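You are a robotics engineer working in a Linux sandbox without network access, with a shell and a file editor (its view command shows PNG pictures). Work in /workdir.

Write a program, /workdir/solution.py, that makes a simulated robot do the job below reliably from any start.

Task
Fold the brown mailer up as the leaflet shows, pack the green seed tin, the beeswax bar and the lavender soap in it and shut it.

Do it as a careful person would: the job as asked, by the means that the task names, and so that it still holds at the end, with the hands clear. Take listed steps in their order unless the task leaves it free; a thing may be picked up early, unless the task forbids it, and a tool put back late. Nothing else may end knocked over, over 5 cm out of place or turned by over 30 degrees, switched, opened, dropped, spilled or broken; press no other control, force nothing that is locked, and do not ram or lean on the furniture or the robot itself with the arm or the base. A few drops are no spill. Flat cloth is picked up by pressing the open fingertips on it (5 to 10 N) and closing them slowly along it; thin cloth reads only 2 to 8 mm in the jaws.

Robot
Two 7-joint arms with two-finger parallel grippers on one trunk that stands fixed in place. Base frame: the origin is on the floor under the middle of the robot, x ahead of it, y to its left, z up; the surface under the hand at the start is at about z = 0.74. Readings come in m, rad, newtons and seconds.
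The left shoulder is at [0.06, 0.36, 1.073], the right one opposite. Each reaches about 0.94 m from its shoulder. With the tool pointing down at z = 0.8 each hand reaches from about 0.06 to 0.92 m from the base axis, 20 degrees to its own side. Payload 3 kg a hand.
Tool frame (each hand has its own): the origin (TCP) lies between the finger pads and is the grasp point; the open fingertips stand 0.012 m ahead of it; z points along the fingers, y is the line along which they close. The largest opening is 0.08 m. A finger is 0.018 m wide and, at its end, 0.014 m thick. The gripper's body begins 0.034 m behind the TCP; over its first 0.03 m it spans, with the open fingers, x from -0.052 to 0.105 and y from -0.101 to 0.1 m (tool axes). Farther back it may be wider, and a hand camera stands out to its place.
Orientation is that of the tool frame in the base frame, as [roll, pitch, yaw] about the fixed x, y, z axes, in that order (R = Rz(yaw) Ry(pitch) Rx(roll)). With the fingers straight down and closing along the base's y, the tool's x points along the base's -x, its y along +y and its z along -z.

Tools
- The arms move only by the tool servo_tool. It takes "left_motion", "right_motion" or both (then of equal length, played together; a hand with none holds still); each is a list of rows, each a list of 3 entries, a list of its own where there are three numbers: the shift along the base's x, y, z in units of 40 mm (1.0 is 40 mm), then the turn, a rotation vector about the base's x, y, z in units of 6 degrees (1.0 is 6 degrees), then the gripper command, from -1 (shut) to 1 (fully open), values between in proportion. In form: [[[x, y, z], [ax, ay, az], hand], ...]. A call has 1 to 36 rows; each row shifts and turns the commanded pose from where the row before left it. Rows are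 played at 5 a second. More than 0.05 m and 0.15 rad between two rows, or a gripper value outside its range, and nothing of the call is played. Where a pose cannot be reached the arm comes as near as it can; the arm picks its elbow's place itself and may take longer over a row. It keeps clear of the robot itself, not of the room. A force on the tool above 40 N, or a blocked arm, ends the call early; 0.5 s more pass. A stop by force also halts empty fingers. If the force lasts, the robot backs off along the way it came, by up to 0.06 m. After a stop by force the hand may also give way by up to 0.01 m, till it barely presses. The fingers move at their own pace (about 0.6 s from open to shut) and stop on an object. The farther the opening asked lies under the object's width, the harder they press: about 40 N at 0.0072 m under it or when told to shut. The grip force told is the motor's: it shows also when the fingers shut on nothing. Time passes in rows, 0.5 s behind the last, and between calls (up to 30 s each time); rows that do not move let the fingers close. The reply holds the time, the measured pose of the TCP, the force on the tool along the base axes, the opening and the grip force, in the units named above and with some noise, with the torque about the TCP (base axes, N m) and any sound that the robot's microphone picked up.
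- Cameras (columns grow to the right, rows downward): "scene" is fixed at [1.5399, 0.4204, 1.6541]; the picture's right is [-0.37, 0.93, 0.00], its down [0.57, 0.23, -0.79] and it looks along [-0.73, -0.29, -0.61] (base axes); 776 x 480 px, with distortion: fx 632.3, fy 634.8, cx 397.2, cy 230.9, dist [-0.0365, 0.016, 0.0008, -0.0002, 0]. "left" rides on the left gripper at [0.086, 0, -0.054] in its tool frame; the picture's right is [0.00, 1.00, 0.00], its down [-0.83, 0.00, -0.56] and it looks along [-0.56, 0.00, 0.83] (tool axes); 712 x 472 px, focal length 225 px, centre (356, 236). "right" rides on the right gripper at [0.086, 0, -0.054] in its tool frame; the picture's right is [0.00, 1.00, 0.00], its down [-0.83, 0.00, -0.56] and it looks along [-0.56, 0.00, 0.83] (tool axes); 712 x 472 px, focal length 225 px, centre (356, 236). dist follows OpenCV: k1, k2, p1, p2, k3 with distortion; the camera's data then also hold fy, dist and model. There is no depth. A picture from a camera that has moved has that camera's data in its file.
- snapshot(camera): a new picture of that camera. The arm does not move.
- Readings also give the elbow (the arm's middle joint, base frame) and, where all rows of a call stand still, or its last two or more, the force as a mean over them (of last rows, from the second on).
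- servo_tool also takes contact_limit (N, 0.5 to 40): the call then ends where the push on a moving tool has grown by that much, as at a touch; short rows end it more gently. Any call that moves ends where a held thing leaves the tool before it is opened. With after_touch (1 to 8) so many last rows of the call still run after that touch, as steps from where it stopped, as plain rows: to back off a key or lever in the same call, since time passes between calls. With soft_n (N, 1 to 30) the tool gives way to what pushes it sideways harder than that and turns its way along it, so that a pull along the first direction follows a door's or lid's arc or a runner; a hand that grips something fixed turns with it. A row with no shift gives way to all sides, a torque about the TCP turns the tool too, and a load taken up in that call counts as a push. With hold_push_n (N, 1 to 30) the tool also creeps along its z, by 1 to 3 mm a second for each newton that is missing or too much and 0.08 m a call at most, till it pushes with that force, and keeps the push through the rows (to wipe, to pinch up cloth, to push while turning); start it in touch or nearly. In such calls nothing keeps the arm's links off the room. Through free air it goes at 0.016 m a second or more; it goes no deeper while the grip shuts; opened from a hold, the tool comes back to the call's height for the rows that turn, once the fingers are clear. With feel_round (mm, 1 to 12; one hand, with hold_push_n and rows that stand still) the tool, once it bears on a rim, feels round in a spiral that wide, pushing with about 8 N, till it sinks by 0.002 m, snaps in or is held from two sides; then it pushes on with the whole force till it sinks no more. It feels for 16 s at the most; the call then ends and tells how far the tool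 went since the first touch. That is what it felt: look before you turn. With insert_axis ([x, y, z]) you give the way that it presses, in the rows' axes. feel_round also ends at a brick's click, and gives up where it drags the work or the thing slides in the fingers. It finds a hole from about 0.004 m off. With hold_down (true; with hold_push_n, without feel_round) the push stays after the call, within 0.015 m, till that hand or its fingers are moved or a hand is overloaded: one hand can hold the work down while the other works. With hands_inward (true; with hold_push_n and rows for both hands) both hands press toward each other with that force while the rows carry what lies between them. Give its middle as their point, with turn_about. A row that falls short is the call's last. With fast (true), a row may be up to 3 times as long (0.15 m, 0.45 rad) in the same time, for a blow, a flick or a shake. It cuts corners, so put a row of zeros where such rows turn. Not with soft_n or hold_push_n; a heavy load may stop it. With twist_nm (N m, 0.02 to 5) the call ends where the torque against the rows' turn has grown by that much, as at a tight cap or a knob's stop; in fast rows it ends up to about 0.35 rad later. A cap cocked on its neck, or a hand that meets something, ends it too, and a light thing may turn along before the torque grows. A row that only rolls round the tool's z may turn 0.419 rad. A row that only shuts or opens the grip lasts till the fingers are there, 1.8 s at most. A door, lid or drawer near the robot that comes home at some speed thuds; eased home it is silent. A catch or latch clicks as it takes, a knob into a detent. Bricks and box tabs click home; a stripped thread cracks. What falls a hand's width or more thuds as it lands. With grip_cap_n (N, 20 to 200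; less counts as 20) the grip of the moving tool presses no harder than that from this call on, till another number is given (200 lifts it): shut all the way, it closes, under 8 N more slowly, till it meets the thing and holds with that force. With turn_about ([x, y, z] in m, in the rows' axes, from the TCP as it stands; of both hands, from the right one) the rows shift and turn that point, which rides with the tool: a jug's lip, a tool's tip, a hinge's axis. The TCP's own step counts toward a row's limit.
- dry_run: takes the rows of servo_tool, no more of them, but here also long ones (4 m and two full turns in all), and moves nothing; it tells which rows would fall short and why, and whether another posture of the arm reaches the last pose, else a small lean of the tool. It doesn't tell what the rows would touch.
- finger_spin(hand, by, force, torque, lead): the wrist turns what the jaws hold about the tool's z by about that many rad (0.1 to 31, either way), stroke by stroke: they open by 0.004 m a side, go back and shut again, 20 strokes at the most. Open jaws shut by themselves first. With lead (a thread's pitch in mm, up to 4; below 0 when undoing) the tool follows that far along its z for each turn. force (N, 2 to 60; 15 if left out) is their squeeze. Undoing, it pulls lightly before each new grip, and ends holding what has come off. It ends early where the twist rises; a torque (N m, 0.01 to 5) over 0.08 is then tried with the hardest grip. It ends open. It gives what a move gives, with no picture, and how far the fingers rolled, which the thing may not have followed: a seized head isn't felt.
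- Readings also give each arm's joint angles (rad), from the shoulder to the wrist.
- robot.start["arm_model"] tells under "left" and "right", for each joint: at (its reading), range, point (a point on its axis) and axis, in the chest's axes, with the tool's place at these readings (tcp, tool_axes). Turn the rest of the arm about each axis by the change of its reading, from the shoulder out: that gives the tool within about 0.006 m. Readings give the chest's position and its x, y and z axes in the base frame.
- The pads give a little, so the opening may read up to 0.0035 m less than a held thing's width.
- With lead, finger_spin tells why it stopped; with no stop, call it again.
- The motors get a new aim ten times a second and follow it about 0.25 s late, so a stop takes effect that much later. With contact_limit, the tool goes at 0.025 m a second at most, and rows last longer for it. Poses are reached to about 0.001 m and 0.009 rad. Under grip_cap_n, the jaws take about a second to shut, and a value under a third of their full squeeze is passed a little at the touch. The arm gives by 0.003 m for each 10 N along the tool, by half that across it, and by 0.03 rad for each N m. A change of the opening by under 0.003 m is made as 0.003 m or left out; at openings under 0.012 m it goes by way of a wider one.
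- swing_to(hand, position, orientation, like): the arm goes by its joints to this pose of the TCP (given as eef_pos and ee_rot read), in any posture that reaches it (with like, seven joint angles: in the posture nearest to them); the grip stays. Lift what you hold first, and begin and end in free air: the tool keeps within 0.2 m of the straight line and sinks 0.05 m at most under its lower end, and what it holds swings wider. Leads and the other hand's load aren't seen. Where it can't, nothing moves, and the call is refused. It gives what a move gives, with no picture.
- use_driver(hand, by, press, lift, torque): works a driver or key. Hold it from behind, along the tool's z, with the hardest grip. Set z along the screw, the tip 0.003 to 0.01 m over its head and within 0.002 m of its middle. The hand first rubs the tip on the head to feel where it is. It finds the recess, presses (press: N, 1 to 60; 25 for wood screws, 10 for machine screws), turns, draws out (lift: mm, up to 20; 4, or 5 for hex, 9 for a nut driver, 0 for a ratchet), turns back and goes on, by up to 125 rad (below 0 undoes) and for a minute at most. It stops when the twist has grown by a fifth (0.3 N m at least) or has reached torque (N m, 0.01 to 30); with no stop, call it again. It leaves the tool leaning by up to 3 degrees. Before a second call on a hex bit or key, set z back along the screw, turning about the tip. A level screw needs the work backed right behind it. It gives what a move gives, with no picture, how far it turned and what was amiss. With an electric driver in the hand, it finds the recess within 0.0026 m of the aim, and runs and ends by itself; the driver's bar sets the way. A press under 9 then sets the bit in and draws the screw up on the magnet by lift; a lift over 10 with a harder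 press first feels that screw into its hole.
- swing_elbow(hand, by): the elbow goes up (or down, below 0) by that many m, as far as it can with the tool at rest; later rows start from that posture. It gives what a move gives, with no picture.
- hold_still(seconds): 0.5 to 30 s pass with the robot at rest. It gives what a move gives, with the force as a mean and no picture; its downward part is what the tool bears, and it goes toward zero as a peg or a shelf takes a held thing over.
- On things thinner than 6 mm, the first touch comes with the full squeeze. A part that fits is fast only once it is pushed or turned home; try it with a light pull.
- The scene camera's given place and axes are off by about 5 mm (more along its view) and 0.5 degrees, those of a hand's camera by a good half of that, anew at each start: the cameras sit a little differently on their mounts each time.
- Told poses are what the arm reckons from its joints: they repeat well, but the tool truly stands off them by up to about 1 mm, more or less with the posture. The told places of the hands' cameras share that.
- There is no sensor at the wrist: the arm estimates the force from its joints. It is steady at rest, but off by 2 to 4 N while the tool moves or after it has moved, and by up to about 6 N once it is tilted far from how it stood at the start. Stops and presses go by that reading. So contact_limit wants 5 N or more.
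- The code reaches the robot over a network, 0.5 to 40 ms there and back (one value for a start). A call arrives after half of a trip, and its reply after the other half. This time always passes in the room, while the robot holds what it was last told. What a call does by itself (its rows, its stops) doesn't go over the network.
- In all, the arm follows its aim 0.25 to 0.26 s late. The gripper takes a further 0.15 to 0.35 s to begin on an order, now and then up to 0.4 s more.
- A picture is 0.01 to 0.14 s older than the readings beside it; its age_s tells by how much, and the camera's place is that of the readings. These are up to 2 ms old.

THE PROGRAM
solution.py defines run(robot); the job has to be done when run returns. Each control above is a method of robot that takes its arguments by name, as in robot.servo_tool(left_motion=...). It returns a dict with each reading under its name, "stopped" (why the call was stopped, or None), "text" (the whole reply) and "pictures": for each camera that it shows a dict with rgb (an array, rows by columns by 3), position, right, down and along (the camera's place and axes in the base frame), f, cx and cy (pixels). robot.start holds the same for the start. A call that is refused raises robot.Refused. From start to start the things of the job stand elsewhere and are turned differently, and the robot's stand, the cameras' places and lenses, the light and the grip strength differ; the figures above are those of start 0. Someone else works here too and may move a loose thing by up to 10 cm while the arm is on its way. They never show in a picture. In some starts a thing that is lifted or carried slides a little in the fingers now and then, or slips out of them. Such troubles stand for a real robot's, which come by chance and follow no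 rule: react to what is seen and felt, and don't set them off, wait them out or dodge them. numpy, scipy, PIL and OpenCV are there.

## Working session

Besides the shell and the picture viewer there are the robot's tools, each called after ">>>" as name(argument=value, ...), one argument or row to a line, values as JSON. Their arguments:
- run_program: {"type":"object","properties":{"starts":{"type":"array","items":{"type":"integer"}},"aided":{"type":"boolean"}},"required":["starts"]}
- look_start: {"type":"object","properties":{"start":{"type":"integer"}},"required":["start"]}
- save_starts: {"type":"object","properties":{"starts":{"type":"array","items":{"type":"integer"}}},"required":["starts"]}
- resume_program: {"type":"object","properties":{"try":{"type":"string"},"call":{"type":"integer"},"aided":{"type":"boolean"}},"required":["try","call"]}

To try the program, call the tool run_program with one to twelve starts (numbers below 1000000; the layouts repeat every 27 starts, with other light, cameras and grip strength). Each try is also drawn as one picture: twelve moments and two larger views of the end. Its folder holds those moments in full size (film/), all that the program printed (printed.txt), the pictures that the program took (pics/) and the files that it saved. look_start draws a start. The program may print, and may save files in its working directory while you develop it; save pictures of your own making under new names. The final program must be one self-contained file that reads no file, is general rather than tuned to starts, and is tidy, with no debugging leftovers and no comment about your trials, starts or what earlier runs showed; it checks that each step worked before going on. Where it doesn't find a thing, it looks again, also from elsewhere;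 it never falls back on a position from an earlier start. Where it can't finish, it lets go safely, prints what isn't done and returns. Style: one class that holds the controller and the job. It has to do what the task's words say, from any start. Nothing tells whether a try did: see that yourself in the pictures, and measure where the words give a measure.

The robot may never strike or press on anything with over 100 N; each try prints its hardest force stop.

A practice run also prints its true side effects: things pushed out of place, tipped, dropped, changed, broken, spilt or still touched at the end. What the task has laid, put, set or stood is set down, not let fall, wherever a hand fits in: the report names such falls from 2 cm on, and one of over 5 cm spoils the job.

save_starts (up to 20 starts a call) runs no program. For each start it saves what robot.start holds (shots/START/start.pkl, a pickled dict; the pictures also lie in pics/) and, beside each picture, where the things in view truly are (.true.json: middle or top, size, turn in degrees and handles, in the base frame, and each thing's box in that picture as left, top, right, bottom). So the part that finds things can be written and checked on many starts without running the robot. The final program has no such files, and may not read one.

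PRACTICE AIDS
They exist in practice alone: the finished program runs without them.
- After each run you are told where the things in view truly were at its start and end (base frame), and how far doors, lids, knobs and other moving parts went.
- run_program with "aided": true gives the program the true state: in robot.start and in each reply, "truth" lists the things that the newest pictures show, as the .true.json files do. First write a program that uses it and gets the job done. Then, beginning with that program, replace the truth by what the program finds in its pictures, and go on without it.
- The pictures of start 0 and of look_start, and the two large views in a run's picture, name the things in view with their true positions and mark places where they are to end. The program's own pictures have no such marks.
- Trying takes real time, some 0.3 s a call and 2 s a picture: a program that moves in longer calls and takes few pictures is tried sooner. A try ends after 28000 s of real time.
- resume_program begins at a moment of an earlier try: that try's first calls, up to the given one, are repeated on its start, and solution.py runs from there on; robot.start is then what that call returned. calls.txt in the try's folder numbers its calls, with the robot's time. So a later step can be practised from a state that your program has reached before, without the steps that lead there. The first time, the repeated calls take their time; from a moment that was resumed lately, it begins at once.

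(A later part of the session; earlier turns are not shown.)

View /tmp/inside_079.png

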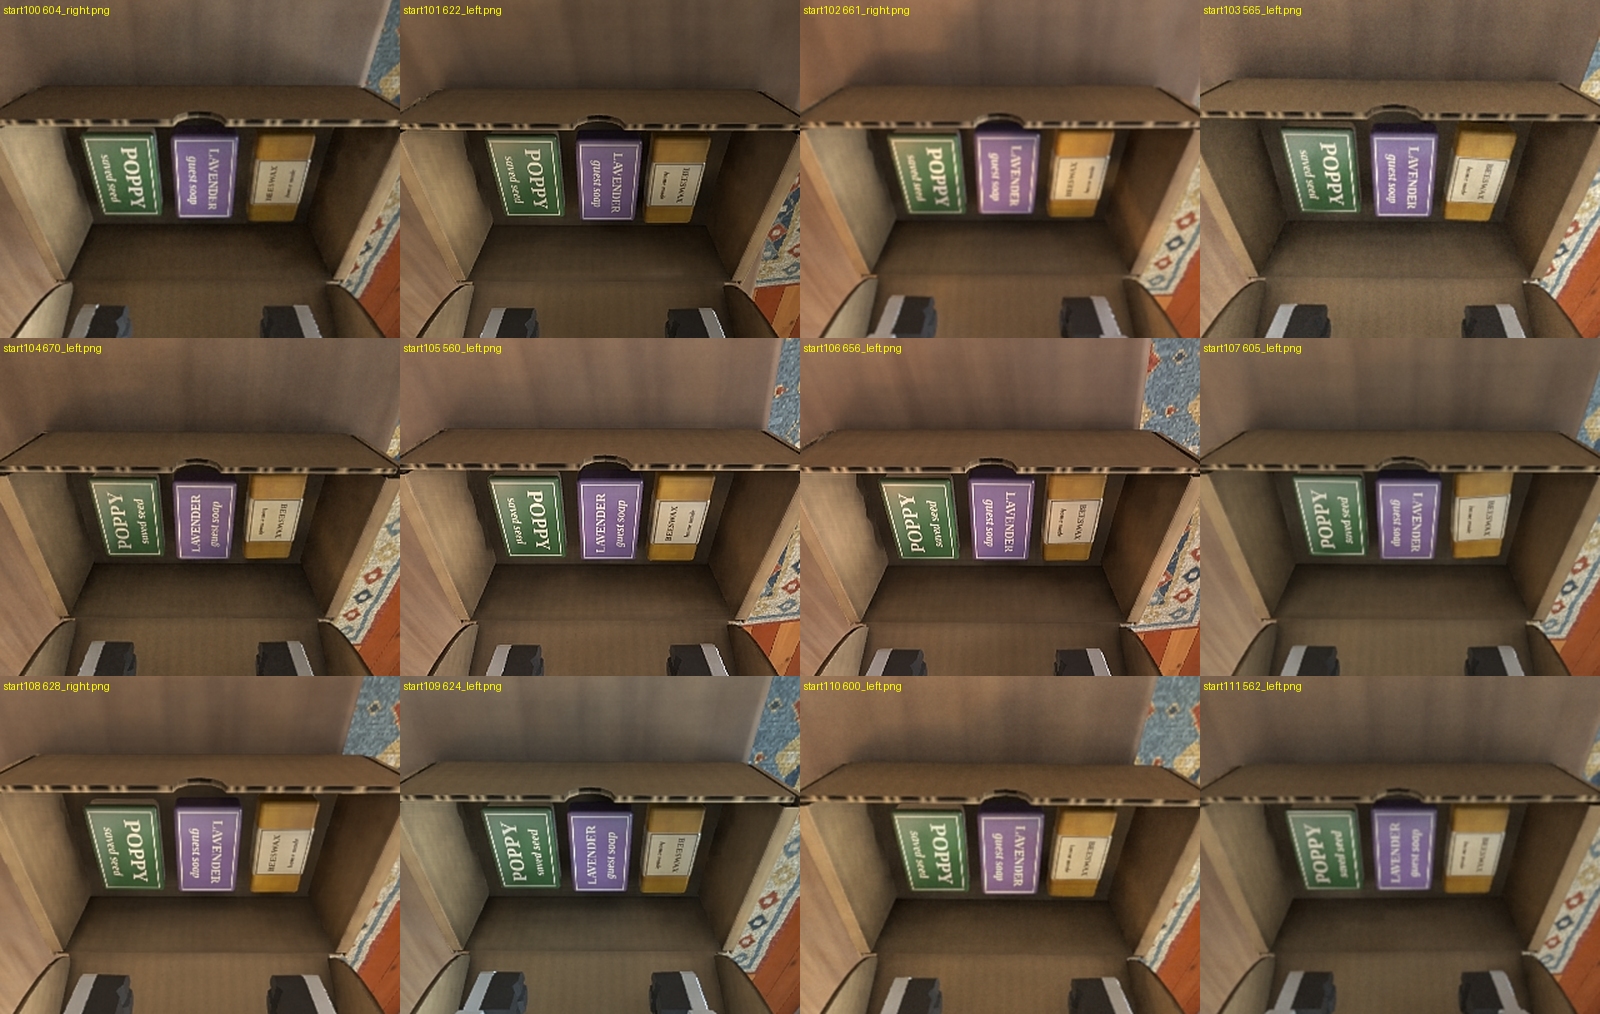

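View /tmp/ends_079.png

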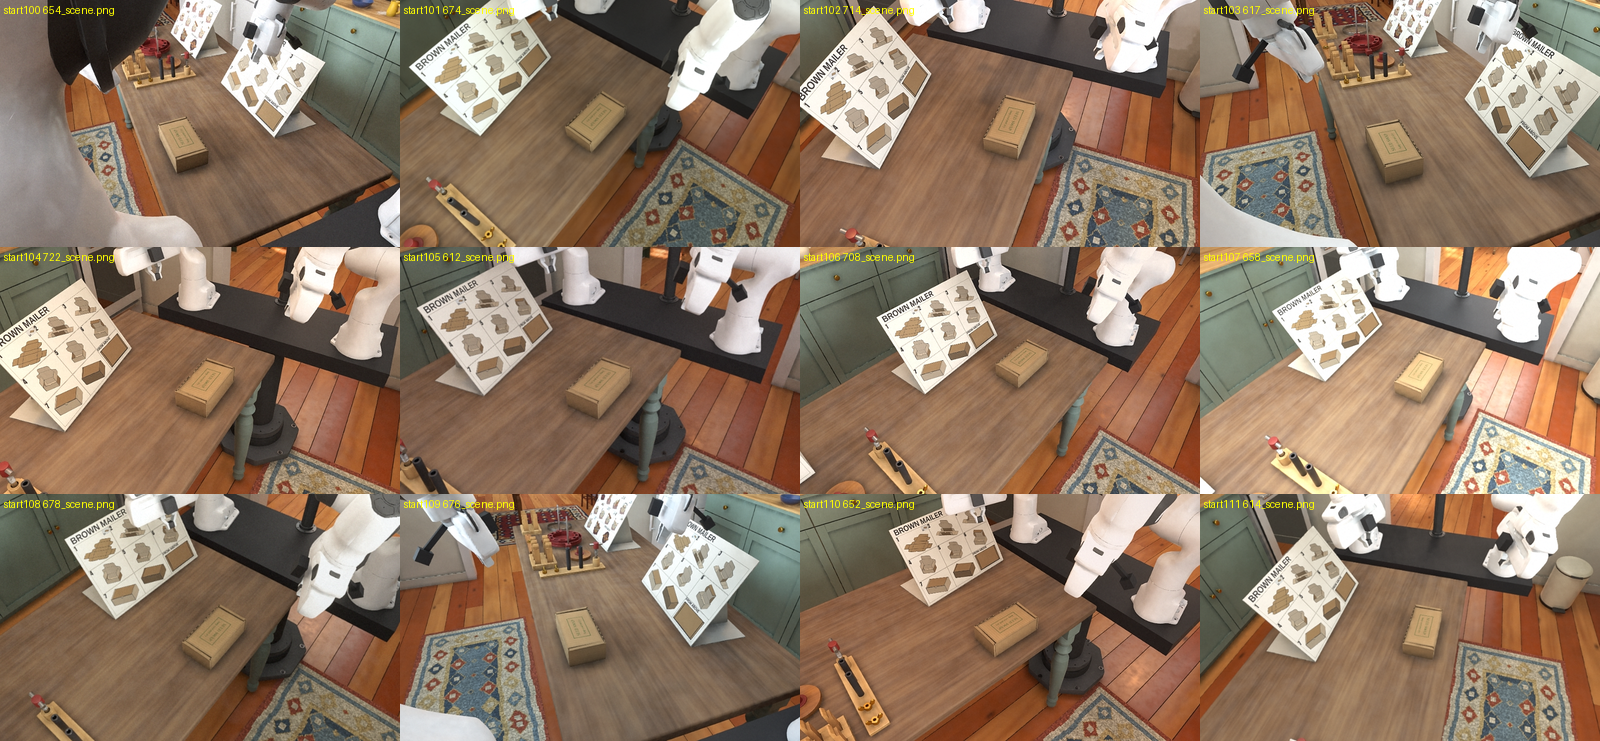

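>>> run_program(
  starts=[112,113,114,115,116,117,118,119],
  aided=false,
)

```text
start 112: the program ran to its end; ended at 1026 s after 610 calls; force stops 0; side effects: none; picture: runs/080_start112/film.png
truly, at the start (base frame, m): brown mailer middle [0.632, 0.202, 0.741], turned -95.0 degrees; green seed tin middle [0.825, 0.456, 0.748], turned -132.0 degrees; brown mailer inside top [0.636, 0.201, 0.743], turned -95.0 degrees; beeswax bar middle [0.713, 0.502, 0.748], turned 57.0 degrees; lavender soap middle [0.784, -0.059, 0.749], turned -104.0 degrees; brown mailer left front ear middle [0.562, 0.32, 0.741], turned to -0.0 degrees (shut 90.0, open 0.0); brown mailer left inner wall middle [0.647, 0.387, 0.741], turned to -0.0 degrees (shut 90.0, open 0.0); brown mailer left wall top middle [0.644, 0.356, 0.741], turned to -0.0 degrees (shut 90.0, open 0.0); brass wing nut middle [0.628, 0.585, 0.764], turned -90.0 degrees; brown mailer left outer wall middle [0.642, 0.324, 0.741], turned to -0.0 degrees (shut 90.0, open 0.0); oak stave middle [0.612, 0.667, 0.8], turned -180.0 degrees; brass wing nut middle [0.68, 0.585, 0.764], turned -90.0 degrees; brown mailer front wall middle [0.552, 0.208, 0.741], turned to 0.0 degrees (shut 90.0, open 0.0); black spacer tube middle [0.735, 0.585, 0.802], turned -90.0 degrees; oak stave middle [0.668, 0.667, 0.8], turned -180.0 degrees; oak stave middle [0.612, 0.715, 0.8], turned -180.0 degrees
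truly, at the end (base frame, m): brown mailer left wall top middle [0.564, 0.001, 0.799], turned to 90.5 degrees (shut 90.0, open 0.0); brown mailer left lid wing middle [0.573, 0.002, 0.778], turned to 92.6 degrees (shut 90.0, open 0.0); brown mailer back wall middle [0.652, 0.055, 0.771], turned to 90.0 degrees (shut 90.0, open 0.0); brown mailer lid middle [0.654, 0.005, 0.799], turned to 90.3 degrees (shut 90.0, open 0.0); brown mailer tuck flap middle [0.656, -0.044, 0.773], turned to 89.2 degrees (shut 90.0, open 0.0); brown mailer left outer wall middle [0.56, 0.0, 0.771], turned to 89.5 degrees (shut 90.0, open 0.0); brown mailer front wall middle [0.656, -0.048, 0.77], turned to 90.0 degrees (shut 90.0, open 0.0); brown mailer right wall top middle [0.744, 0.007, 0.8], turned to 88.5 degrees (shut 90.0, open 0.0); brown mailer right inner wall middle [0.74, 0.007, 0.772], turned to 90.8 degrees (shut 90.0, open 0.0); brown mailer right outer wall middle [0.747, 0.007, 0.771], turned to 89.5 degrees (shut 90.0, open 0.0)
truly, parts that move: brown mailer left front ear turns from 90 (shut) to 0 (open) degrees: -0 at the start, -21.5 to 165.4 on the way, 89.4 at the end; brown mailer left inner wall turns from 90 (shut) to 0 (open) degrees: -0 at the start, -0.4 to 108.9 on the way, 88.7 at the end; brown mailer left wall top turns from 90 (shut) to 0 (open) degrees: -0 at the start, -0.9 to 97.3 on the way, 90.5 at the end; brown mailer left outer wall turns from 90 (shut) to 0 (open) degrees: -0 at the start, -0 to 90.7 on the way, 89.5 at the end; brown mailer front wall turns from 90 (shut) to 0 (open) degrees: 0 at the start, 0 to 145.8 on the way, 90 at the end; brown mailer right front ear turns from 90 (shut) to 0 (open) degrees: -0 at the start, -21.5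 to 165.5 on the way, 89.4 at the end; brown mailer right inner wall turns from 90 (shut) to 0 (open) degrees: -0 at the start, -0 to 108.3 on the way, 90.8 at the end; brown mailer right wall top turns from 90 (shut) to 0 (open) degrees: -0 at the start, -0 to 98.8 on the way, 88.5 at the end
The mailer is folded, packed and shut.

start 113: the program ran to its end; ended at 1061 s after 625 calls; force stops 0; side effects: none; picture: runs/080_start113/film.png
truly, at the start (base frame, m): brown mailer middle [0.7, 0.003, 0.741], turned 104.0 degrees; green seed tin middle [0.863, 0.087, 0.748], turned -116.0 degrees; brown mailer inside top [0.696, 0.002, 0.743], turned 104.0 degrees; beeswax bar middle [0.889, -0.113, 0.748], turned -174.0 degrees; lavender soap middle [0.322, 0.147, 0.749], turned 72.0 degrees; mailer leaflet middle [0.519, -0.369, 0.873], turned -179.0 degrees; brown mailer right inner wall middle [0.654, 0.184, 0.741], turned to -0.0 degrees (shut 90.0, open 0.0); brown mailer right wall top middle [0.662, 0.153, 0.741], turned to -0.0 degrees (shut 90.0, open 0.0); brown mailer right outer wall middle [0.67, 0.122, 0.741], turned to -0.0 degrees (shut 90.0, open 0.0); brown mailer left lid wing middle [0.57, -0.136, 0.741], turned to 0.0 degrees (shut 90.0, open 0.0); brown mailer right back ear middle [0.595, 0.093, 0.741], turned to 0.0 degrees (shut 90.0, open 0.0); brown mailer right front ear middle [0.749, 0.131, 0.741], turned to -0.0 degrees (shut 90.0, open 0.0); brown mailer left back ear middle [0.65, -0.125, 0.741], turned to 0.0 degrees (shut 90.0, open 0.0); brown mailer tuck flap middle [0.472, -0.055, 0.741], turned to -0.0 degrees (shut 90.0, open 0.0); brown mailer right lid wing middle [0.519, 0.064, 0.741], turned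 to 0.0 degrees (shut 90.0, open 0.0); brown mailer lid middle [0.545, -0.036, 0.741], turned to -0.0 degrees (shut 90.0, open 0.0)
truly, at the end (base frame, m): brown mailer middle [0.56, 0.071, 0.741], turned 1.0 degrees; mailer leaflet middle [0.519, -0.369, 0.873], turned -179.0 degrees; brown mailer left wall top middle [0.47, 0.071, 0.799], turned to 91.1 degrees (shut 90.0, open 0.0); brown mailer back wall middle [0.56, 0.123, 0.771], turned to 90.7 degrees (shut 90.0, open 0.0); brown mailer lid middle [0.56, 0.072, 0.798], turned to 91.5 degrees (shut 90.0, open 0.0); brown mailer front wall middle [0.561, 0.02, 0.77], turned to 89.3 degrees (shut 90.0, open 0.0); brown mailer tuck flap middle [0.561, 0.023, 0.77], turned to 88.0 degrees (shut 90.0, open 0.0); brown mailer left inner wall middle [0.474, 0.071, 0.771], turned to 88.1 degrees (shut 90.0, open 0.0); brown mailer left outer wall middle [0.467, 0.071, 0.771], turned to 89.5 degrees (shut 90.0, open 0.0); brown mailer right wall top middle [0.651, 0.072, 0.8], turned to 89.5 degrees (shut 90.0, open 0.0); brown mailer right lid wing middle [0.641, 0.074, 0.777], turned to 93.8 degrees (shut 90.0, open 0.0); brown mailer right inner wall middle [0.647, 0.072, 0.771], turned to 89.8 degrees (shut 90.0, open 0.0); brown mailer right outer wall middle [0.654, 0.072, 0.771], turned to 89.5 degrees (shut 90.0, open 0.0)
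truly, parts that move: brown mailer right inner wall turns from 90 (shut) to 0 (open) degrees: -0 at the start, -0 to 108.2 on the way, 89.8 at the end; brown mailer right wall top turns from 90 (shut) to 0 (open) degrees: -0 at the start, -0 to 98.8 on the way, 89.5 at the end; brown mailer right outer wall turns from 90 (shut) to 0 (open) degrees: -0 at the start, -0 to 90.6 on the way, 89.5 at the end; brown mailer left lid wing turns from 90 (shut) to 0 (open) degrees: 0 at the start, 0 to 154.7 on the way, 92.2 at the end; brown mailer right back ear turns from 90 (shut) to 0 (open) degrees: 0 at the start, -40.9 to 163.1 on the way, 89.4 at the end; brown mailer right front ear turns from 90 (shut) to 0 (open) degrees: -0 at the start, -20.3 to 164.2 on the way, 89.4 at the end; brown mailer left back ear turns from 90 (shut) to 0 (open) degrees: 0 at the start, -40.9 to 164 on the way, 89.4 at the end; brown mailer tuck flap turns from 90 (shut) to 0 (open) degrees: -0 at the start, -1.5 to 117.2 on the way, 88 at the end
The mailer is folded, packed and shut.

start 114: the program ran to its end; ended at 1107 s after 648 calls; force stops 0; side effects: none; picture: runs/080_start114/film.png
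truly, at the start (base frame, m): brown mailer middle [0.602, 0.033, 0.741], turned -178.0 degrees; green seed tin middle [0.805, -0.104, 0.748], turned -56.0 degrees; brown mailer inside top [0.602, 0.029, 0.743], turned -178.0 degrees; beeswax bar middle [0.908, 0.118, 0.748], turned -7.0 degrees; lavender soap middle [0.316, 0.066, 0.749], turned -48.0 degrees; mailer leaflet middle [0.666, -0.342, 0.873], turned -178.0 degrees; brown mailer tuck flap middle [0.611, -0.201, 0.741], turned to -0.0 degrees (shut 90.0, open 0.0); brown mailer lid middle [0.608, -0.126, 0.741], turned to -0.0 degrees (shut 90.0, open 0.0); brown mailer left lid wing middle [0.711, -0.123, 0.741], turned to 0.0 degrees (shut 90.0, open 0.0); brown mailer right front ear middle [0.487, 0.108, 0.741], turned to -0.0 degrees (shut 90.0, open 0.0); brown mailer right lid wing middle [0.505, -0.13, 0.741], turned to 0.0 degrees (shut 90.0, open 0.0); brown mailer front wall middle [0.599, 0.113, 0.741], turned to 0.0 degrees (shut 90.0, open 0.0); brown mailer back wall middle [0.605, -0.047, 0.741], turned to -0.0 degrees (shut 90.0, open 0.0); brown mailer left back ear middle [0.717, -0.042, 0.741], turned to 0.0 degrees (shut 90.0, open 0.0); brown mailer right outer wall middle [0.48, 0.029, 0.741], turned to -0.0 degrees (shut 90.0, open 0.0); brown mailer right wall top middle [0.448, 0.028, 0.741], turned to -0.0 degrees (shut 90.0, open 0.0)
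truly, at the end (base frame, m): brown mailer middle [0.561, 0.09, 0.741], turned 0.0 degrees; brown mailer left wall top middle [0.471, 0.091, 0.8], turned to 90.0 degrees (shut 90.0, open 0.0); brown mailer back wall middle [0.562, 0.142, 0.771], turned to 90.2 degrees (shut 90.0, open 0.0); brown mailer lid middle [0.561, 0.092, 0.798], turned to 91.3 degrees (shut 90.0, open 0.0); brown mailer front wall middle [0.561, 0.039, 0.77], turned to 89.2 degrees (shut 90.0, open 0.0); brown mailer tuck flap middle [0.561, 0.042, 0.771], turned to 88.2 degrees (shut 90.0, open 0.0); brown mailer left lid wing middle [0.48, 0.093, 0.777], turned to 91.2 degrees (shut 90.0, open 0.0); brown mailer left outer wall middle [0.468, 0.091, 0.771], turned to 89.5 degrees (shut 90.0, open 0.0); mailer leaflet middle [0.666, -0.342, 0.873], turned -178.0 degrees; brown mailer right wall top middle [0.651, 0.09, 0.8], turned to 88.6 degrees (shut 90.0, open 0.0); brown mailer right inner wall middle [0.648, 0.09, 0.772], turned to 90.7 degrees (shut 90.0, open 0.0); brown mailer right outer wall middle [0.655, 0.09, 0.771], turned to 89.5 degrees (shut 90.0, open 0.0)
truly, parts that move: brown mailer tuck flap turns from 90 (shut) to 0 (open) degrees: -0 at the start, -1.2 to 114.2 on the way, 88.2 at the end; brown mailer lid turns from 90 (shut) to 0 (open) degrees: -0 at the start, -46.5 to 91.3 on the way, 91.3 at the end; brown mailer left lid wing turns from 90 (shut) to 0 (open) degrees: 0 at the start, 0 to 153.1 on the way, 91.2 at the end; brown mailer right front ear turns from 90 (shut) to 0 (open) degrees: -0 at the start, -18.8 to 164.2 on the way, 89.4 at the end; brown mailer right lid wing turns from 90 (shut) to 0 (open) degrees: 0 at the start, -0.7 to 156.2 on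 the way, 92.9 at the end; brown mailer front wall turns from 90 (shut) to 0 (open) degrees: 0 at the start, -0.1 to 144.7 on the way, 89.2 at the end; brown mailer back wall turns from 90 (shut) to 0 (open) degrees: -0 at the start, -0 to 151.5 on the way, 90.2 at the end; brown mailer left back ear turns from 90 (shut) to 0 (open) degrees: 0 at the start, -41.9 to 164.1 on the way, 89.4 at the end
The mailer is folded, packed and shut.

start 115: the program ran to its end; ended at 1158 s after 704 calls; force stops 0; side effects: none; picture: runs/080_start115/film.png
truly, at the start (base frame, m): brown mailer middle [0.551, 0.178, 0.741], turned -148.0 degrees; green seed tin middle [0.932, 0.212, 0.748], turned -115.0 degrees; brown mailer inside top [0.553, 0.174, 0.743], turned -148.0 degrees; beeswax bar middle [0.81, -0.023, 0.748], turned -38.0 degrees; lavender soap middle [0.354, 0.256, 0.749], turned -130.0 degrees; mailer leaflet middle [0.539, -0.217, 0.873], turned 179.0 degrees; brown mailer right inner wall middle [0.394, 0.078, 0.741], turned to -0.0 degrees (shut 90.0, open 0.0); brown mailer right back ear middle [0.499, 0.05, 0.741], turned to 0.0 degrees (shut 90.0, open 0.0); brown mailer right lid wing middle [0.55, -0.013, 0.741], turned to 0.0 degrees (shut 90.0, open 0.0); brown mailer right wall top middle [0.421, 0.094, 0.741], turned to -0.0 degrees (shut 90.0, open 0.0); brown mailer right outer wall middle [0.448, 0.112, 0.741], turned to -0.0 degrees (shut 90.0, open 0.0); brown mailer left front ear middle [0.604, 0.305, 0.741], turned to -0.0 degrees (shut 90.0, open 0.0); brown mailer front wall middle [0.508, 0.245, 0.741], turned to 0.0 degrees (shut 90.0, open 0.0); brown mailer right front ear middle [0.414, 0.184,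 0.741], turned to -0.0 degrees (shut 90.0, open 0.0); brown mailer lid middle [0.637, 0.043, 0.741], turned to -0.0 degrees (shut 90.0, open 0.0); brown mailer back wall middle [0.595, 0.109, 0.741], turned to -0.0 degrees (shut 90.0, open 0.0)
truly, at the end (base frame, m): brown mailer middle [0.549, 0.126, 0.741], turned 0.0 degrees; mailer leaflet middle [0.539, -0.217, 0.873], turned 179.0 degrees; brown mailer left wall top middle [0.459, 0.126, 0.799], turned to 90.6 degrees (shut 90.0, open 0.0); brown mailer back wall middle [0.549, 0.177, 0.771], turned to 90.2 degrees (shut 90.0, open 0.0); brown mailer lid middle [0.549, 0.127, 0.798], turned to 91.3 degrees (shut 90.0, open 0.0); brown mailer front wall middle [0.549, 0.074, 0.77], turned to 89.4 degrees (shut 90.0, open 0.0); brown mailer tuck flap middle [0.549, 0.077, 0.771], turned to 88.2 degrees (shut 90.0, open 0.0); brown mailer left inner wall middle [0.463, 0.126, 0.771], turned to 88.7 degrees (shut 90.0, open 0.0); brown mailer left outer wall middle [0.456, 0.126, 0.771], turned to 89.5 degrees (shut 90.0, open 0.0); brown mailer right wall top middle [0.639, 0.126, 0.8], turned to 88.2 degrees (shut 90.0, open 0.0); brown mailer right lid wing middle [0.63, 0.127, 0.777], turned to 94.0 degrees (shut 90.0, open 0.0); brown mailer right inner wall middle [0.635, 0.126, 0.772], turned to 91.1 degrees (shut 90.0, open 0.0); brown mailer right outer wall middle [0.643, 0.126, 0.771], turned to 89.5 degrees (shut 90.0, open 0.0)
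truly, parts that move: brown mailer right inner wall turns from 90 (shut) to 0 (open) degrees: -0 at the start, -0 to 108.7 on the way, 91.1 at the end; brown mailer right back ear turns from 90 (shut) to 0 (open) degrees: 0 at the start, -44.9 to 163.3 on the way, 89.5 at the end; brown mailer right lid wing turns from 90 (shut) to 0 (open) degrees: 0 at the start, -1 to 159 on the way, 94 at the end; brown mailer right wall top turns from 90 (shut) to 0 (open) degrees: -0 at the start, -0 to 98.9 on the way, 88.2 at the end; brown mailer right outer wall turns from 90 (shut) to 0 (open) degrees: -0 at the start, -0 to 90.6 on the way, 89.5 at the end; brown mailer left front ear turns from 90 (shut) to 0 (open) degrees: -0 at the start, -18.2 to 161.8 on the way, 89.4 at the end; brown mailer front wall turns from 90 (shut) to 0 (open) degrees: 0 at the start, 0 to 144.5 on the way, 89.4 at the end; brown mailer right front ear turns from 90 (shut) to 0 (open) degrees: -0 at the start, -18.2 to 162.5 on the way, 89.4 at the end
making room: the beeswax bar slipped out of the jaws
The mailer is folded, packed and shut.

start 116: the program ran to its end; ended at 1019 s after 629 calls; force stops 1, the hardest at 40 N; side effects: none; picture: runs/080_start116/film.png
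truly, at the start (base frame, m): brown mailer middle [0.523, 0.143, 0.741], turned -135.0 degrees; green seed tin middle [0.846, 0.244, 0.748], turned 173.0 degrees; brown mailer inside top [0.526, 0.14, 0.743], turned -135.0 degrees; beeswax bar middle [0.805, 0.146, 0.748], turned -177.0 degrees; lavender soap middle [0.285, 0.121, 0.749], turned 9.0 degrees; brown mailer right back ear middle [0.499, 0.008, 0.741], turned to 0.0 degrees (shut 90.0, open 0.0); brown mailer right lid wing middle [0.562, -0.043, 0.741], turned to 0.0 degrees (shut 90.0, open 0.0); brown mailer right wall top middle [0.413, 0.034, 0.741], turned to -0.0 degrees (shut 90.0, open 0.0); brown mailer right inner wall middle [0.391, 0.012, 0.741], turned to -0.0 degrees (shut 90.0, open 0.0); brown mailer right outer wall middle [0.436, 0.057, 0.741], turned to -0.0 degrees (shut 90.0, open 0.0); brown mailer back wall middle [0.58, 0.086, 0.741], turned to -0.0 degrees (shut 90.0, open 0.0); mailer leaflet middle [0.65, -0.26, 0.873], turned 178.0 degrees; brown mailer lid middle [0.635, 0.03, 0.741], turned to -0.0 degrees (shut 90.0, open 0.0); brown mailer right front ear middle [0.388, 0.12, 0.741], turned to -0.0 degrees (shut 90.0, open 0.0); brown mailer tuck flap middle [0.688, -0.024, 0.741], turned to -0.0 degrees (shut 90.0, open 0.0); brown mailer left front ear middle [0.547, 0.278, 0.741], turned to -0.0 degrees (shut 90.0, open 0.0)
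truly, at the end (base frame, m): brown mailer middle [0.612, 0.181, 0.741], turned -94.0 degrees; green seed tin middle [0.34, -0.047, 0.748], turned 142.0 degrees; brown mailer inside top [0.616, 0.181, 0.743], turned -94.0 degrees; beeswax bar middle [0.291, 0.029, 0.748], turned -177.0 degrees; lavender soap middle [0.285, 0.121, 0.749], turned 9.0 degrees; brown mailer right lid wing middle [0.677, 0.074, 0.846], turned to -0.7 degrees (shut 90.0, open 0.0); brown mailer left lid wing middle [0.69, 0.28, 0.846], turned to 0.3 degrees (shut 90.0, open 0.0); brown mailer right wall top middle [0.606, 0.091, 0.801], turned to 70.0 degrees (shut 90.0, open 0.0); brown mailer left wall top middle [0.618, 0.271, 0.799], turned to 90.9 degrees (shut 90.0, open 0.0); brown mailer tuck flap middle [0.713, 0.175, 0.915], turned to -1.1 degrees (shut 90.0, open 0.0); brown mailer right outer wall middle [0.606, 0.088, 0.771], turned to 89.8 degrees (shut 90.0, open 0.0); brown mailer right inner wall middle [0.606, 0.095, 0.774], turned to 108.2 degrees (shut 90.0, open 0.0); brown mailer left outer wall middle [0.618, 0.275, 0.771], turned to 89.5 degrees (shut 90.0, open 0.0); brown mailer left inner wall middle [0.617, 0.267, 0.771], turned to 88.4 degrees (shut 90.0, open 0.0); brown mailer lid middle [0.684, 0.177, 0.846], turned to -21.2 degrees (shut 90.0, open 0.0); mailer leaflet middle [0.65, -0.26, 0.873], turned 178.0 degrees
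truly, parts that move: brown mailer right back ear turns from 90 (shut) to 0 (open) degrees: 0 at the start, -44.9 to 163.7 on the way, 89.5 at the end; brown mailer right lid wing turns from 90 (shut) to 0 (open) degrees: 0 at the start, -0.8 to 0.1 on the way, -0.7 at the end; brown mailer right wall top turns from 90 (shut) to 0 (open) degrees: -0 at the start, -0 to 99 on the way, 70 at the end; brown mailer right inner wall turns from 90 (shut) to 0 (open) degrees: -0 at the start, -0 to 110.1 on the way, 108.2 at the end; brown mailer right outer wall turns from 90 (shut) to 0 (open) degrees: -0 at the start, -0 to 90.6 on the way, 89.8 at the end; brown mailer back wall turns from 90 (shut) to 0 (open) degrees: -0 at the start, -0 to 152.5 on the way, 88.8 at the end; brown mailer lid turns from 90 (shut) to 0 (open) degrees: -0 at the start, -46.9 to 1 on the way, -21.2 at the end; brown mailer right front ear turns from 90 (shut) to 0 (open) degrees: -0 at the start, -19.3 to 164.6 on the way, 89.5 at the end
Not done: locking the right wall, folding the right wing, folding the left wing, folding the tuck flap, packing the green seed tin, packing the beeswax bar, packing the lavender soap, shutting the lid

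start 117: the program ran to its end; ended at 1093 s after 648 calls; force stops 0; side effects: none; picture: runs/080_start117/film.png
truly, at the start (base frame, m): brown mailer middle [0.645, 0.033, 0.741], turned 118.0 degrees; green seed tin middle [0.846, 0.139, 0.748], turned -104.0 degrees; brown mailer inside top [0.642, 0.031, 0.743], turned 118.0 degrees; beeswax bar middle [0.857, -0.002, 0.748], turned -124.0 degrees; lavender soap middle [0.302, 0.1, 0.749], turned -35.0 degrees; brown mailer left lid wing middle [0.554, -0.133, 0.741], turned to 0.0 degrees (shut 90.0, open 0.0); brown mailer lid middle [0.505, -0.042, 0.741], turned to -0.0 degrees (shut 90.0, open 0.0); brown mailer tuck flap middle [0.439, -0.078, 0.741], turned to -0.0 degrees (shut 90.0, open 0.0); brown mailer left back ear middle [0.629, -0.103, 0.741], turned to 0.0 degrees (shut 90.0, open 0.0); mailer leaflet middle [0.616, -0.362, 0.873], turned -177.0 degrees; brown mailer back wall middle [0.574, -0.005, 0.741], turned to -0.0 degrees (shut 90.0, open 0.0); brown mailer right lid wing middle [0.456, 0.048, 0.741], turned to 0.0 degrees (shut 90.0, open 0.0); brown mailer left outer wall middle [0.703, -0.075, 0.741], turned to -0.0 degrees (shut 90.0, open 0.0); brown mailer right inner wall middle [0.557, 0.197, 0.741], turned to -0.0 degrees (shut 90.0, open 0.0); brown mailer left wall top middle [0.719, -0.103, 0.741], turned to -0.0 degrees (shut 90.0, open 0.0); brown mailer left inner wall middle [0.734, -0.131, 0.741], turned to -0.0 degrees (shut 90.0, open 0.0)
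truly, at the end (base frame, m): brown mailer middle [0.56, 0.077, 0.741], turned 0.0 degrees; brown mailer left wall top middle [0.47, 0.077, 0.799], turned to 90.5 degrees (shut 90.0, open 0.0); brown mailer back wall middle [0.56, 0.128, 0.771], turned to 91.0 degrees (shut 90.0, open 0.0); brown mailer front wall middle [0.561, 0.025, 0.77], turned to 89.4 degrees (shut 90.0, open 0.0); brown mailer lid middle [0.56, 0.078, 0.797], turned to 91.5 degrees (shut 90.0, open 0.0); mailer leaflet middle [0.616, -0.362, 0.873], turned -177.0 degrees; brown mailer left inner wall middle [0.474, 0.077, 0.771], turned to 88.8 degrees (shut 90.0, open 0.0); brown mailer left outer wall middle [0.467, 0.077, 0.771], turned to 89.5 degrees (shut 90.0, open 0.0); brown mailer right wall top middle [0.651, 0.077, 0.8], turned to 89.0 degrees (shut 90.0, open 0.0); brown mailer right lid wing middle [0.641, 0.079, 0.776], turned to 93.5 degrees (shut 90.0, open 0.0); brown mailer right inner wall middle [0.647, 0.077, 0.771], turned to 90.3 degrees (shut 90.0, open 0.0); brown mailer right outer wall middle [0.654, 0.077, 0.771], turned to 89.5 degrees (shut 90.0, open 0.0)
truly, parts that move: brown mailer left lid wing turns from 90 (shut) to 0 (open) degrees: 0 at the start, 0 to 157.7 on the way, 94 at the end; brown mailer lid turns from 90 (shut) to 0 (open) degrees: -0 at the start, -47.3 to 91.5 on the way, 91.5 at the end; brown mailer tuck flap turns from 90 (shut) to 0 (open) degrees: -0 at the start, -2.2 to 116.9 on the way, 88 at the end; brown mailer left back ear turns from 90 (shut) to 0 (open) degrees: 0 at the start, -39.7 to 161.5 on the way, 89.4 at the end; brown mailer back wall turns from 90 (shut) to 0 (open) degrees: -0 at the start, -0 to 151 on the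 way, 91 at the end; brown mailer right lid wing turns from 90 (shut) to 0 (open) degrees: 0 at the start, -0.8 to 157.6 on the way, 93.5 at the end; brown mailer left outer wall turns from 90 (shut) to 0 (open) degrees: -0 at the start, -0 to 91 on the way, 89.5 at the end; brown mailer right inner wall turns from 90 (shut) to 0 (open) degrees: -0 at the start, -0 to 108.6 on the way, 90.3 at the end
The mailer is folded, packed and shut.

start 118: the program ran to its end; ended at 1120 s after 663 calls; force stops 0; side effects: none; picture: runs/080_start118/film.png
truly, at the start (base frame, m): brown mailer middle [0.545, 0.191, 0.741], turned 180.0 degrees; green seed tin middle [0.851, 0.013, 0.748], turned 18.0 degrees; brown mailer inside top [0.545, 0.187, 0.743], turned 180.0 degrees; beeswax bar middle [0.904, 0.13, 0.748], turned 138.0 degrees; lavender soap middle [0.284, 0.092, 0.749], turned 176.0 degrees; mailer leaflet middle [0.582, -0.213, 0.873], turned -179.0 degrees; brown mailer tuck flap middle [0.545, -0.044, 0.741], turned to -0.0 degrees (shut 90.0, open 0.0); brown mailer right front ear middle [0.433, 0.27, 0.741], turned to -0.0 degrees (shut 90.0, open 0.0); brown mailer right lid wing middle [0.442, 0.031, 0.741], turned to 0.0 degrees (shut 90.0, open 0.0); brown mailer lid middle [0.545, 0.032, 0.741], turned to -0.0 degrees (shut 90.0, open 0.0); brown mailer right outer wall middle [0.423, 0.191, 0.741], turned to -0.0 degrees (shut 90.0, open 0.0); brown mailer right wall top middle [0.391, 0.191, 0.741], turned to -0.0 degrees (shut 90.0, open 0.0); brown mailer right inner wall middle [0.359, 0.191, 0.741], turned to -0.0 degrees (shut 90.0, open 0.0); brown mailer front wall middle [0.545, 0.271, 0.741], turned to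 0.0 degrees (shut 90.0, open 0.0); brown mailer right back ear middle [0.433, 0.112, 0.741], turned to 0.0 degrees (shut 90.0, open 0.0); brown mailer back wall middle [0.545, 0.11, 0.741], turned to -0.0 degrees (shut 90.0, open 0.0)
truly, at the end (base frame, m): brown mailer middle [0.537, 0.138, 0.741], turned 0.0 degrees; mailer leaflet middle [0.582, -0.213, 0.873], turned -179.0 degrees; brown mailer left wall top middle [0.447, 0.139, 0.8], turned to 90.0 degrees (shut 90.0, open 0.0); brown mailer back wall middle [0.537, 0.189, 0.771], turned to 90.8 degrees (shut 90.0, open 0.0); brown mailer lid middle [0.537, 0.139, 0.797], turned to 91.5 degrees (shut 90.0, open 0.0); brown mailer front wall middle [0.537, 0.086, 0.77], turned to 89.4 degrees (shut 90.0, open 0.0); brown mailer left inner wall middle [0.451, 0.139, 0.771], turned to 89.3 degrees (shut 90.0, open 0.0); brown mailer left outer wall middle [0.444, 0.139, 0.771], turned to 89.5 degrees (shut 90.0, open 0.0); brown mailer right wall top middle [0.627, 0.138, 0.8], turned to 88.2 degrees (shut 90.0, open 0.0); brown mailer right inner wall middle [0.624, 0.138, 0.772], turned to 91.0 degrees (shut 90.0, open 0.0); brown mailer right outer wall middle [0.631, 0.138, 0.771], turned to 89.5 degrees (shut 90.0, open 0.0)
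truly, parts that move: brown mailer tuck flap turns from 90 (shut) to 0 (open) degrees: -0 at the start, -1.6 to 118.4 on the way, 88 at the end; brown mailer right front ear turns from 90 (shut) to 0 (open) degrees: -0 at the start, -18.6 to 164 on the way, 89.4 at the end; brown mailer right lid wing turns from 90 (shut) to 0 (open) degrees: 0 at the start, -1.5 to 158.3 on the way, 93.9 at the end; brown mailer lid turns from 90 (shut) to 0 (open) degrees: -0 at the start, -47.2 to 91.5 on the way, 91.5 at the end; brown mailer right outer wall turns from 90 (shut) to 0 (open) degrees: -0 at the start, -0 to 90.6 on the way, 89.5 at the end; brown mailer right wall top turns from 90 (shut) to 0 (open) degrees: -0 at the start, -0.9 to 98.9 on the way, 88.2 at the end; brown mailer right inner wall turns from 90 (shut) to 0 (open) degrees: -0 at the start, -0.7 to 108.8 on the way, 91 at the end; brown mailer front wall turns from 90 (shut) to 0 (open) degrees: 0 at the start, 0 to 144.6 on the way, 89.4 at the end
The mailer is folded, packed and shut.

start 119: the program ran to its end; ended at 1221 s after 758 calls; force stops 3, the hardest at 45 N; side effects: none; picture: runs/080_start119/film.png
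truly, at the start (base frame, m): brown mailer middle [0.576, 0.144, 0.741], turned 179.0 degrees; green seed tin middle [0.823, -0.004, 0.748], turned -89.0 degrees; brown mailer inside top [0.576, 0.14, 0.743], turned 179.0 degrees; beeswax bar middle [0.896, 0.141, 0.748], turned 151.0 degrees; lavender soap middle [0.303, 0.074, 0.749], turned 75.0 degrees; mailer leaflet middle [0.539, -0.228, 0.873], turned 173.0 degrees; brown mailer tuck flap middle [0.572, -0.091, 0.741], turned to -0.0 degrees (shut 90.0, open 0.0); brown mailer lid middle [0.573, -0.015, 0.741], turned to -0.0 degrees (shut 90.0, open 0.0); brown mailer right lid wing middle [0.47, -0.014, 0.741], turned to 0.0 degrees (shut 90.0, open 0.0); brown mailer right front ear middle [0.465, 0.225, 0.741], turned to -0.0 degrees (shut 90.0, open 0.0); brown mailer left lid wing middle [0.676, -0.017, 0.741], turned to 0.0 degrees (shut 90.0, open 0.0); brown mailer front wall middle [0.577, 0.224, 0.741], turned to 0.0 degrees (shut 90.0, open 0.0); brown mailer back wall middle [0.575, 0.063, 0.741], turned to -0.0 degrees (shut 90.0, open 0.0); brown mailer right outer wall middle [0.453, 0.146, 0.741], turned to -0.0 degrees (shut 90.0, open 0.0); brown mailer right back ear middle [0.462, 0.067, 0.741], turned to 0.0 degrees (shut 90.0, open 0.0); brown mailer right wall top middle [0.421, 0.146, 0.741], turned to -0.0 degrees (shut 90.0, open 0.0)
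truly, at the end (base frame, m): brown mailer middle [0.551, 0.125, 0.741], turned 0.0 degrees; mailer leaflet middle [0.539, -0.228, 0.873], turned 173.0 degrees; brown mailer left wall top middle [0.46, 0.125, 0.8], turned to 89.2 degrees (shut 90.0, open 0.0); brown mailer back wall middle [0.551, 0.176, 0.771], turned to 90.1 degrees (shut 90.0, open 0.0); brown mailer lid middle [0.551, 0.126, 0.799], turned to 90.2 degrees (shut 90.0, open 0.0); brown mailer tuck flap middle [0.551, 0.076, 0.773], turned to 89.3 degrees (shut 90.0, open 0.0); brown mailer front wall middle [0.551, 0.073, 0.77], turned to 90.0 degrees (shut 90.0, open 0.0); brown mailer left inner wall middle [0.464, 0.125, 0.771], turned to 90.1 degrees (shut 90.0, open 0.0); brown mailer left outer wall middle [0.457, 0.125, 0.771], turned to 89.5 degrees (shut 90.0, open 0.0); brown mailer right wall top middle [0.641, 0.125, 0.8], turned to 89.3 degrees (shut 90.0, open 0.0); brown mailer right lid wing middle [0.631, 0.126, 0.778], turned to 94.0 degrees (shut 90.0, open 0.0); brown mailer right inner wall middle [0.637, 0.125, 0.771], turned to 90.0 degrees (shut 90.0, open 0.0); brown mailer right outer wall middle [0.644, 0.125, 0.771], turned to 89.5 degrees (shut 90.0, open 0.0)
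truly, parts that move: brown mailer tuck flap turns from 90 (shut) to 0 (open) degrees: -0 at the start, -3.2 to 114.7 on the way, 89.3 at the end; brown mailer lid turns from 90 (shut) to 0 (open) degrees: -0 at the start, -45.3 to 90.2 on the way, 90.2 at the end; brown mailer right lid wing turns from 90 (shut) to 0 (open) degrees: 0 at the start, -0.6 to 158.9 on the way, 94 at the end; brown mailer right front ear turns from 90 (shut) to 0 (open) degrees: -0 at the start, -19 to 162.5 on the way, 89.4 at the end; brown mailer left lid wing turns from 90 (shut) to 0 (open) degrees: 0 at the start, 0 to 155.1 on the way, 92.4 at the end; brown mailer front wall turns from 90 (shut) to 0 (open) degrees: 0 at the start, 0 to 144.8 on the way, 90 at the end; brown mailer back wall turns from 90 (shut) to 0 (open) degrees: -0 at the start, -0 to 150.4 on the way, 90.1 at the end; brown mailer right outer wall turns from 90 (shut) to 0 (open) degrees: -0 at the start, -0 to 90.6 on the way, 89.5 at the end
making room: stopped in row 4 (left hand): the force on the tool passed its limit at 40 N (the readings are from after the stop); the commanded pose is now the measured one
making room: stopped in row 4 (left hand): the held thing left the tool; the commanded pose is now the measured one
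laying the blank out: stopped in row 4 (left hand): the force on the tool passed its limit at 45 N (the readings are from after the stop); the commanded pose is now the measured one
The mailer is folded, packed and shut.
```

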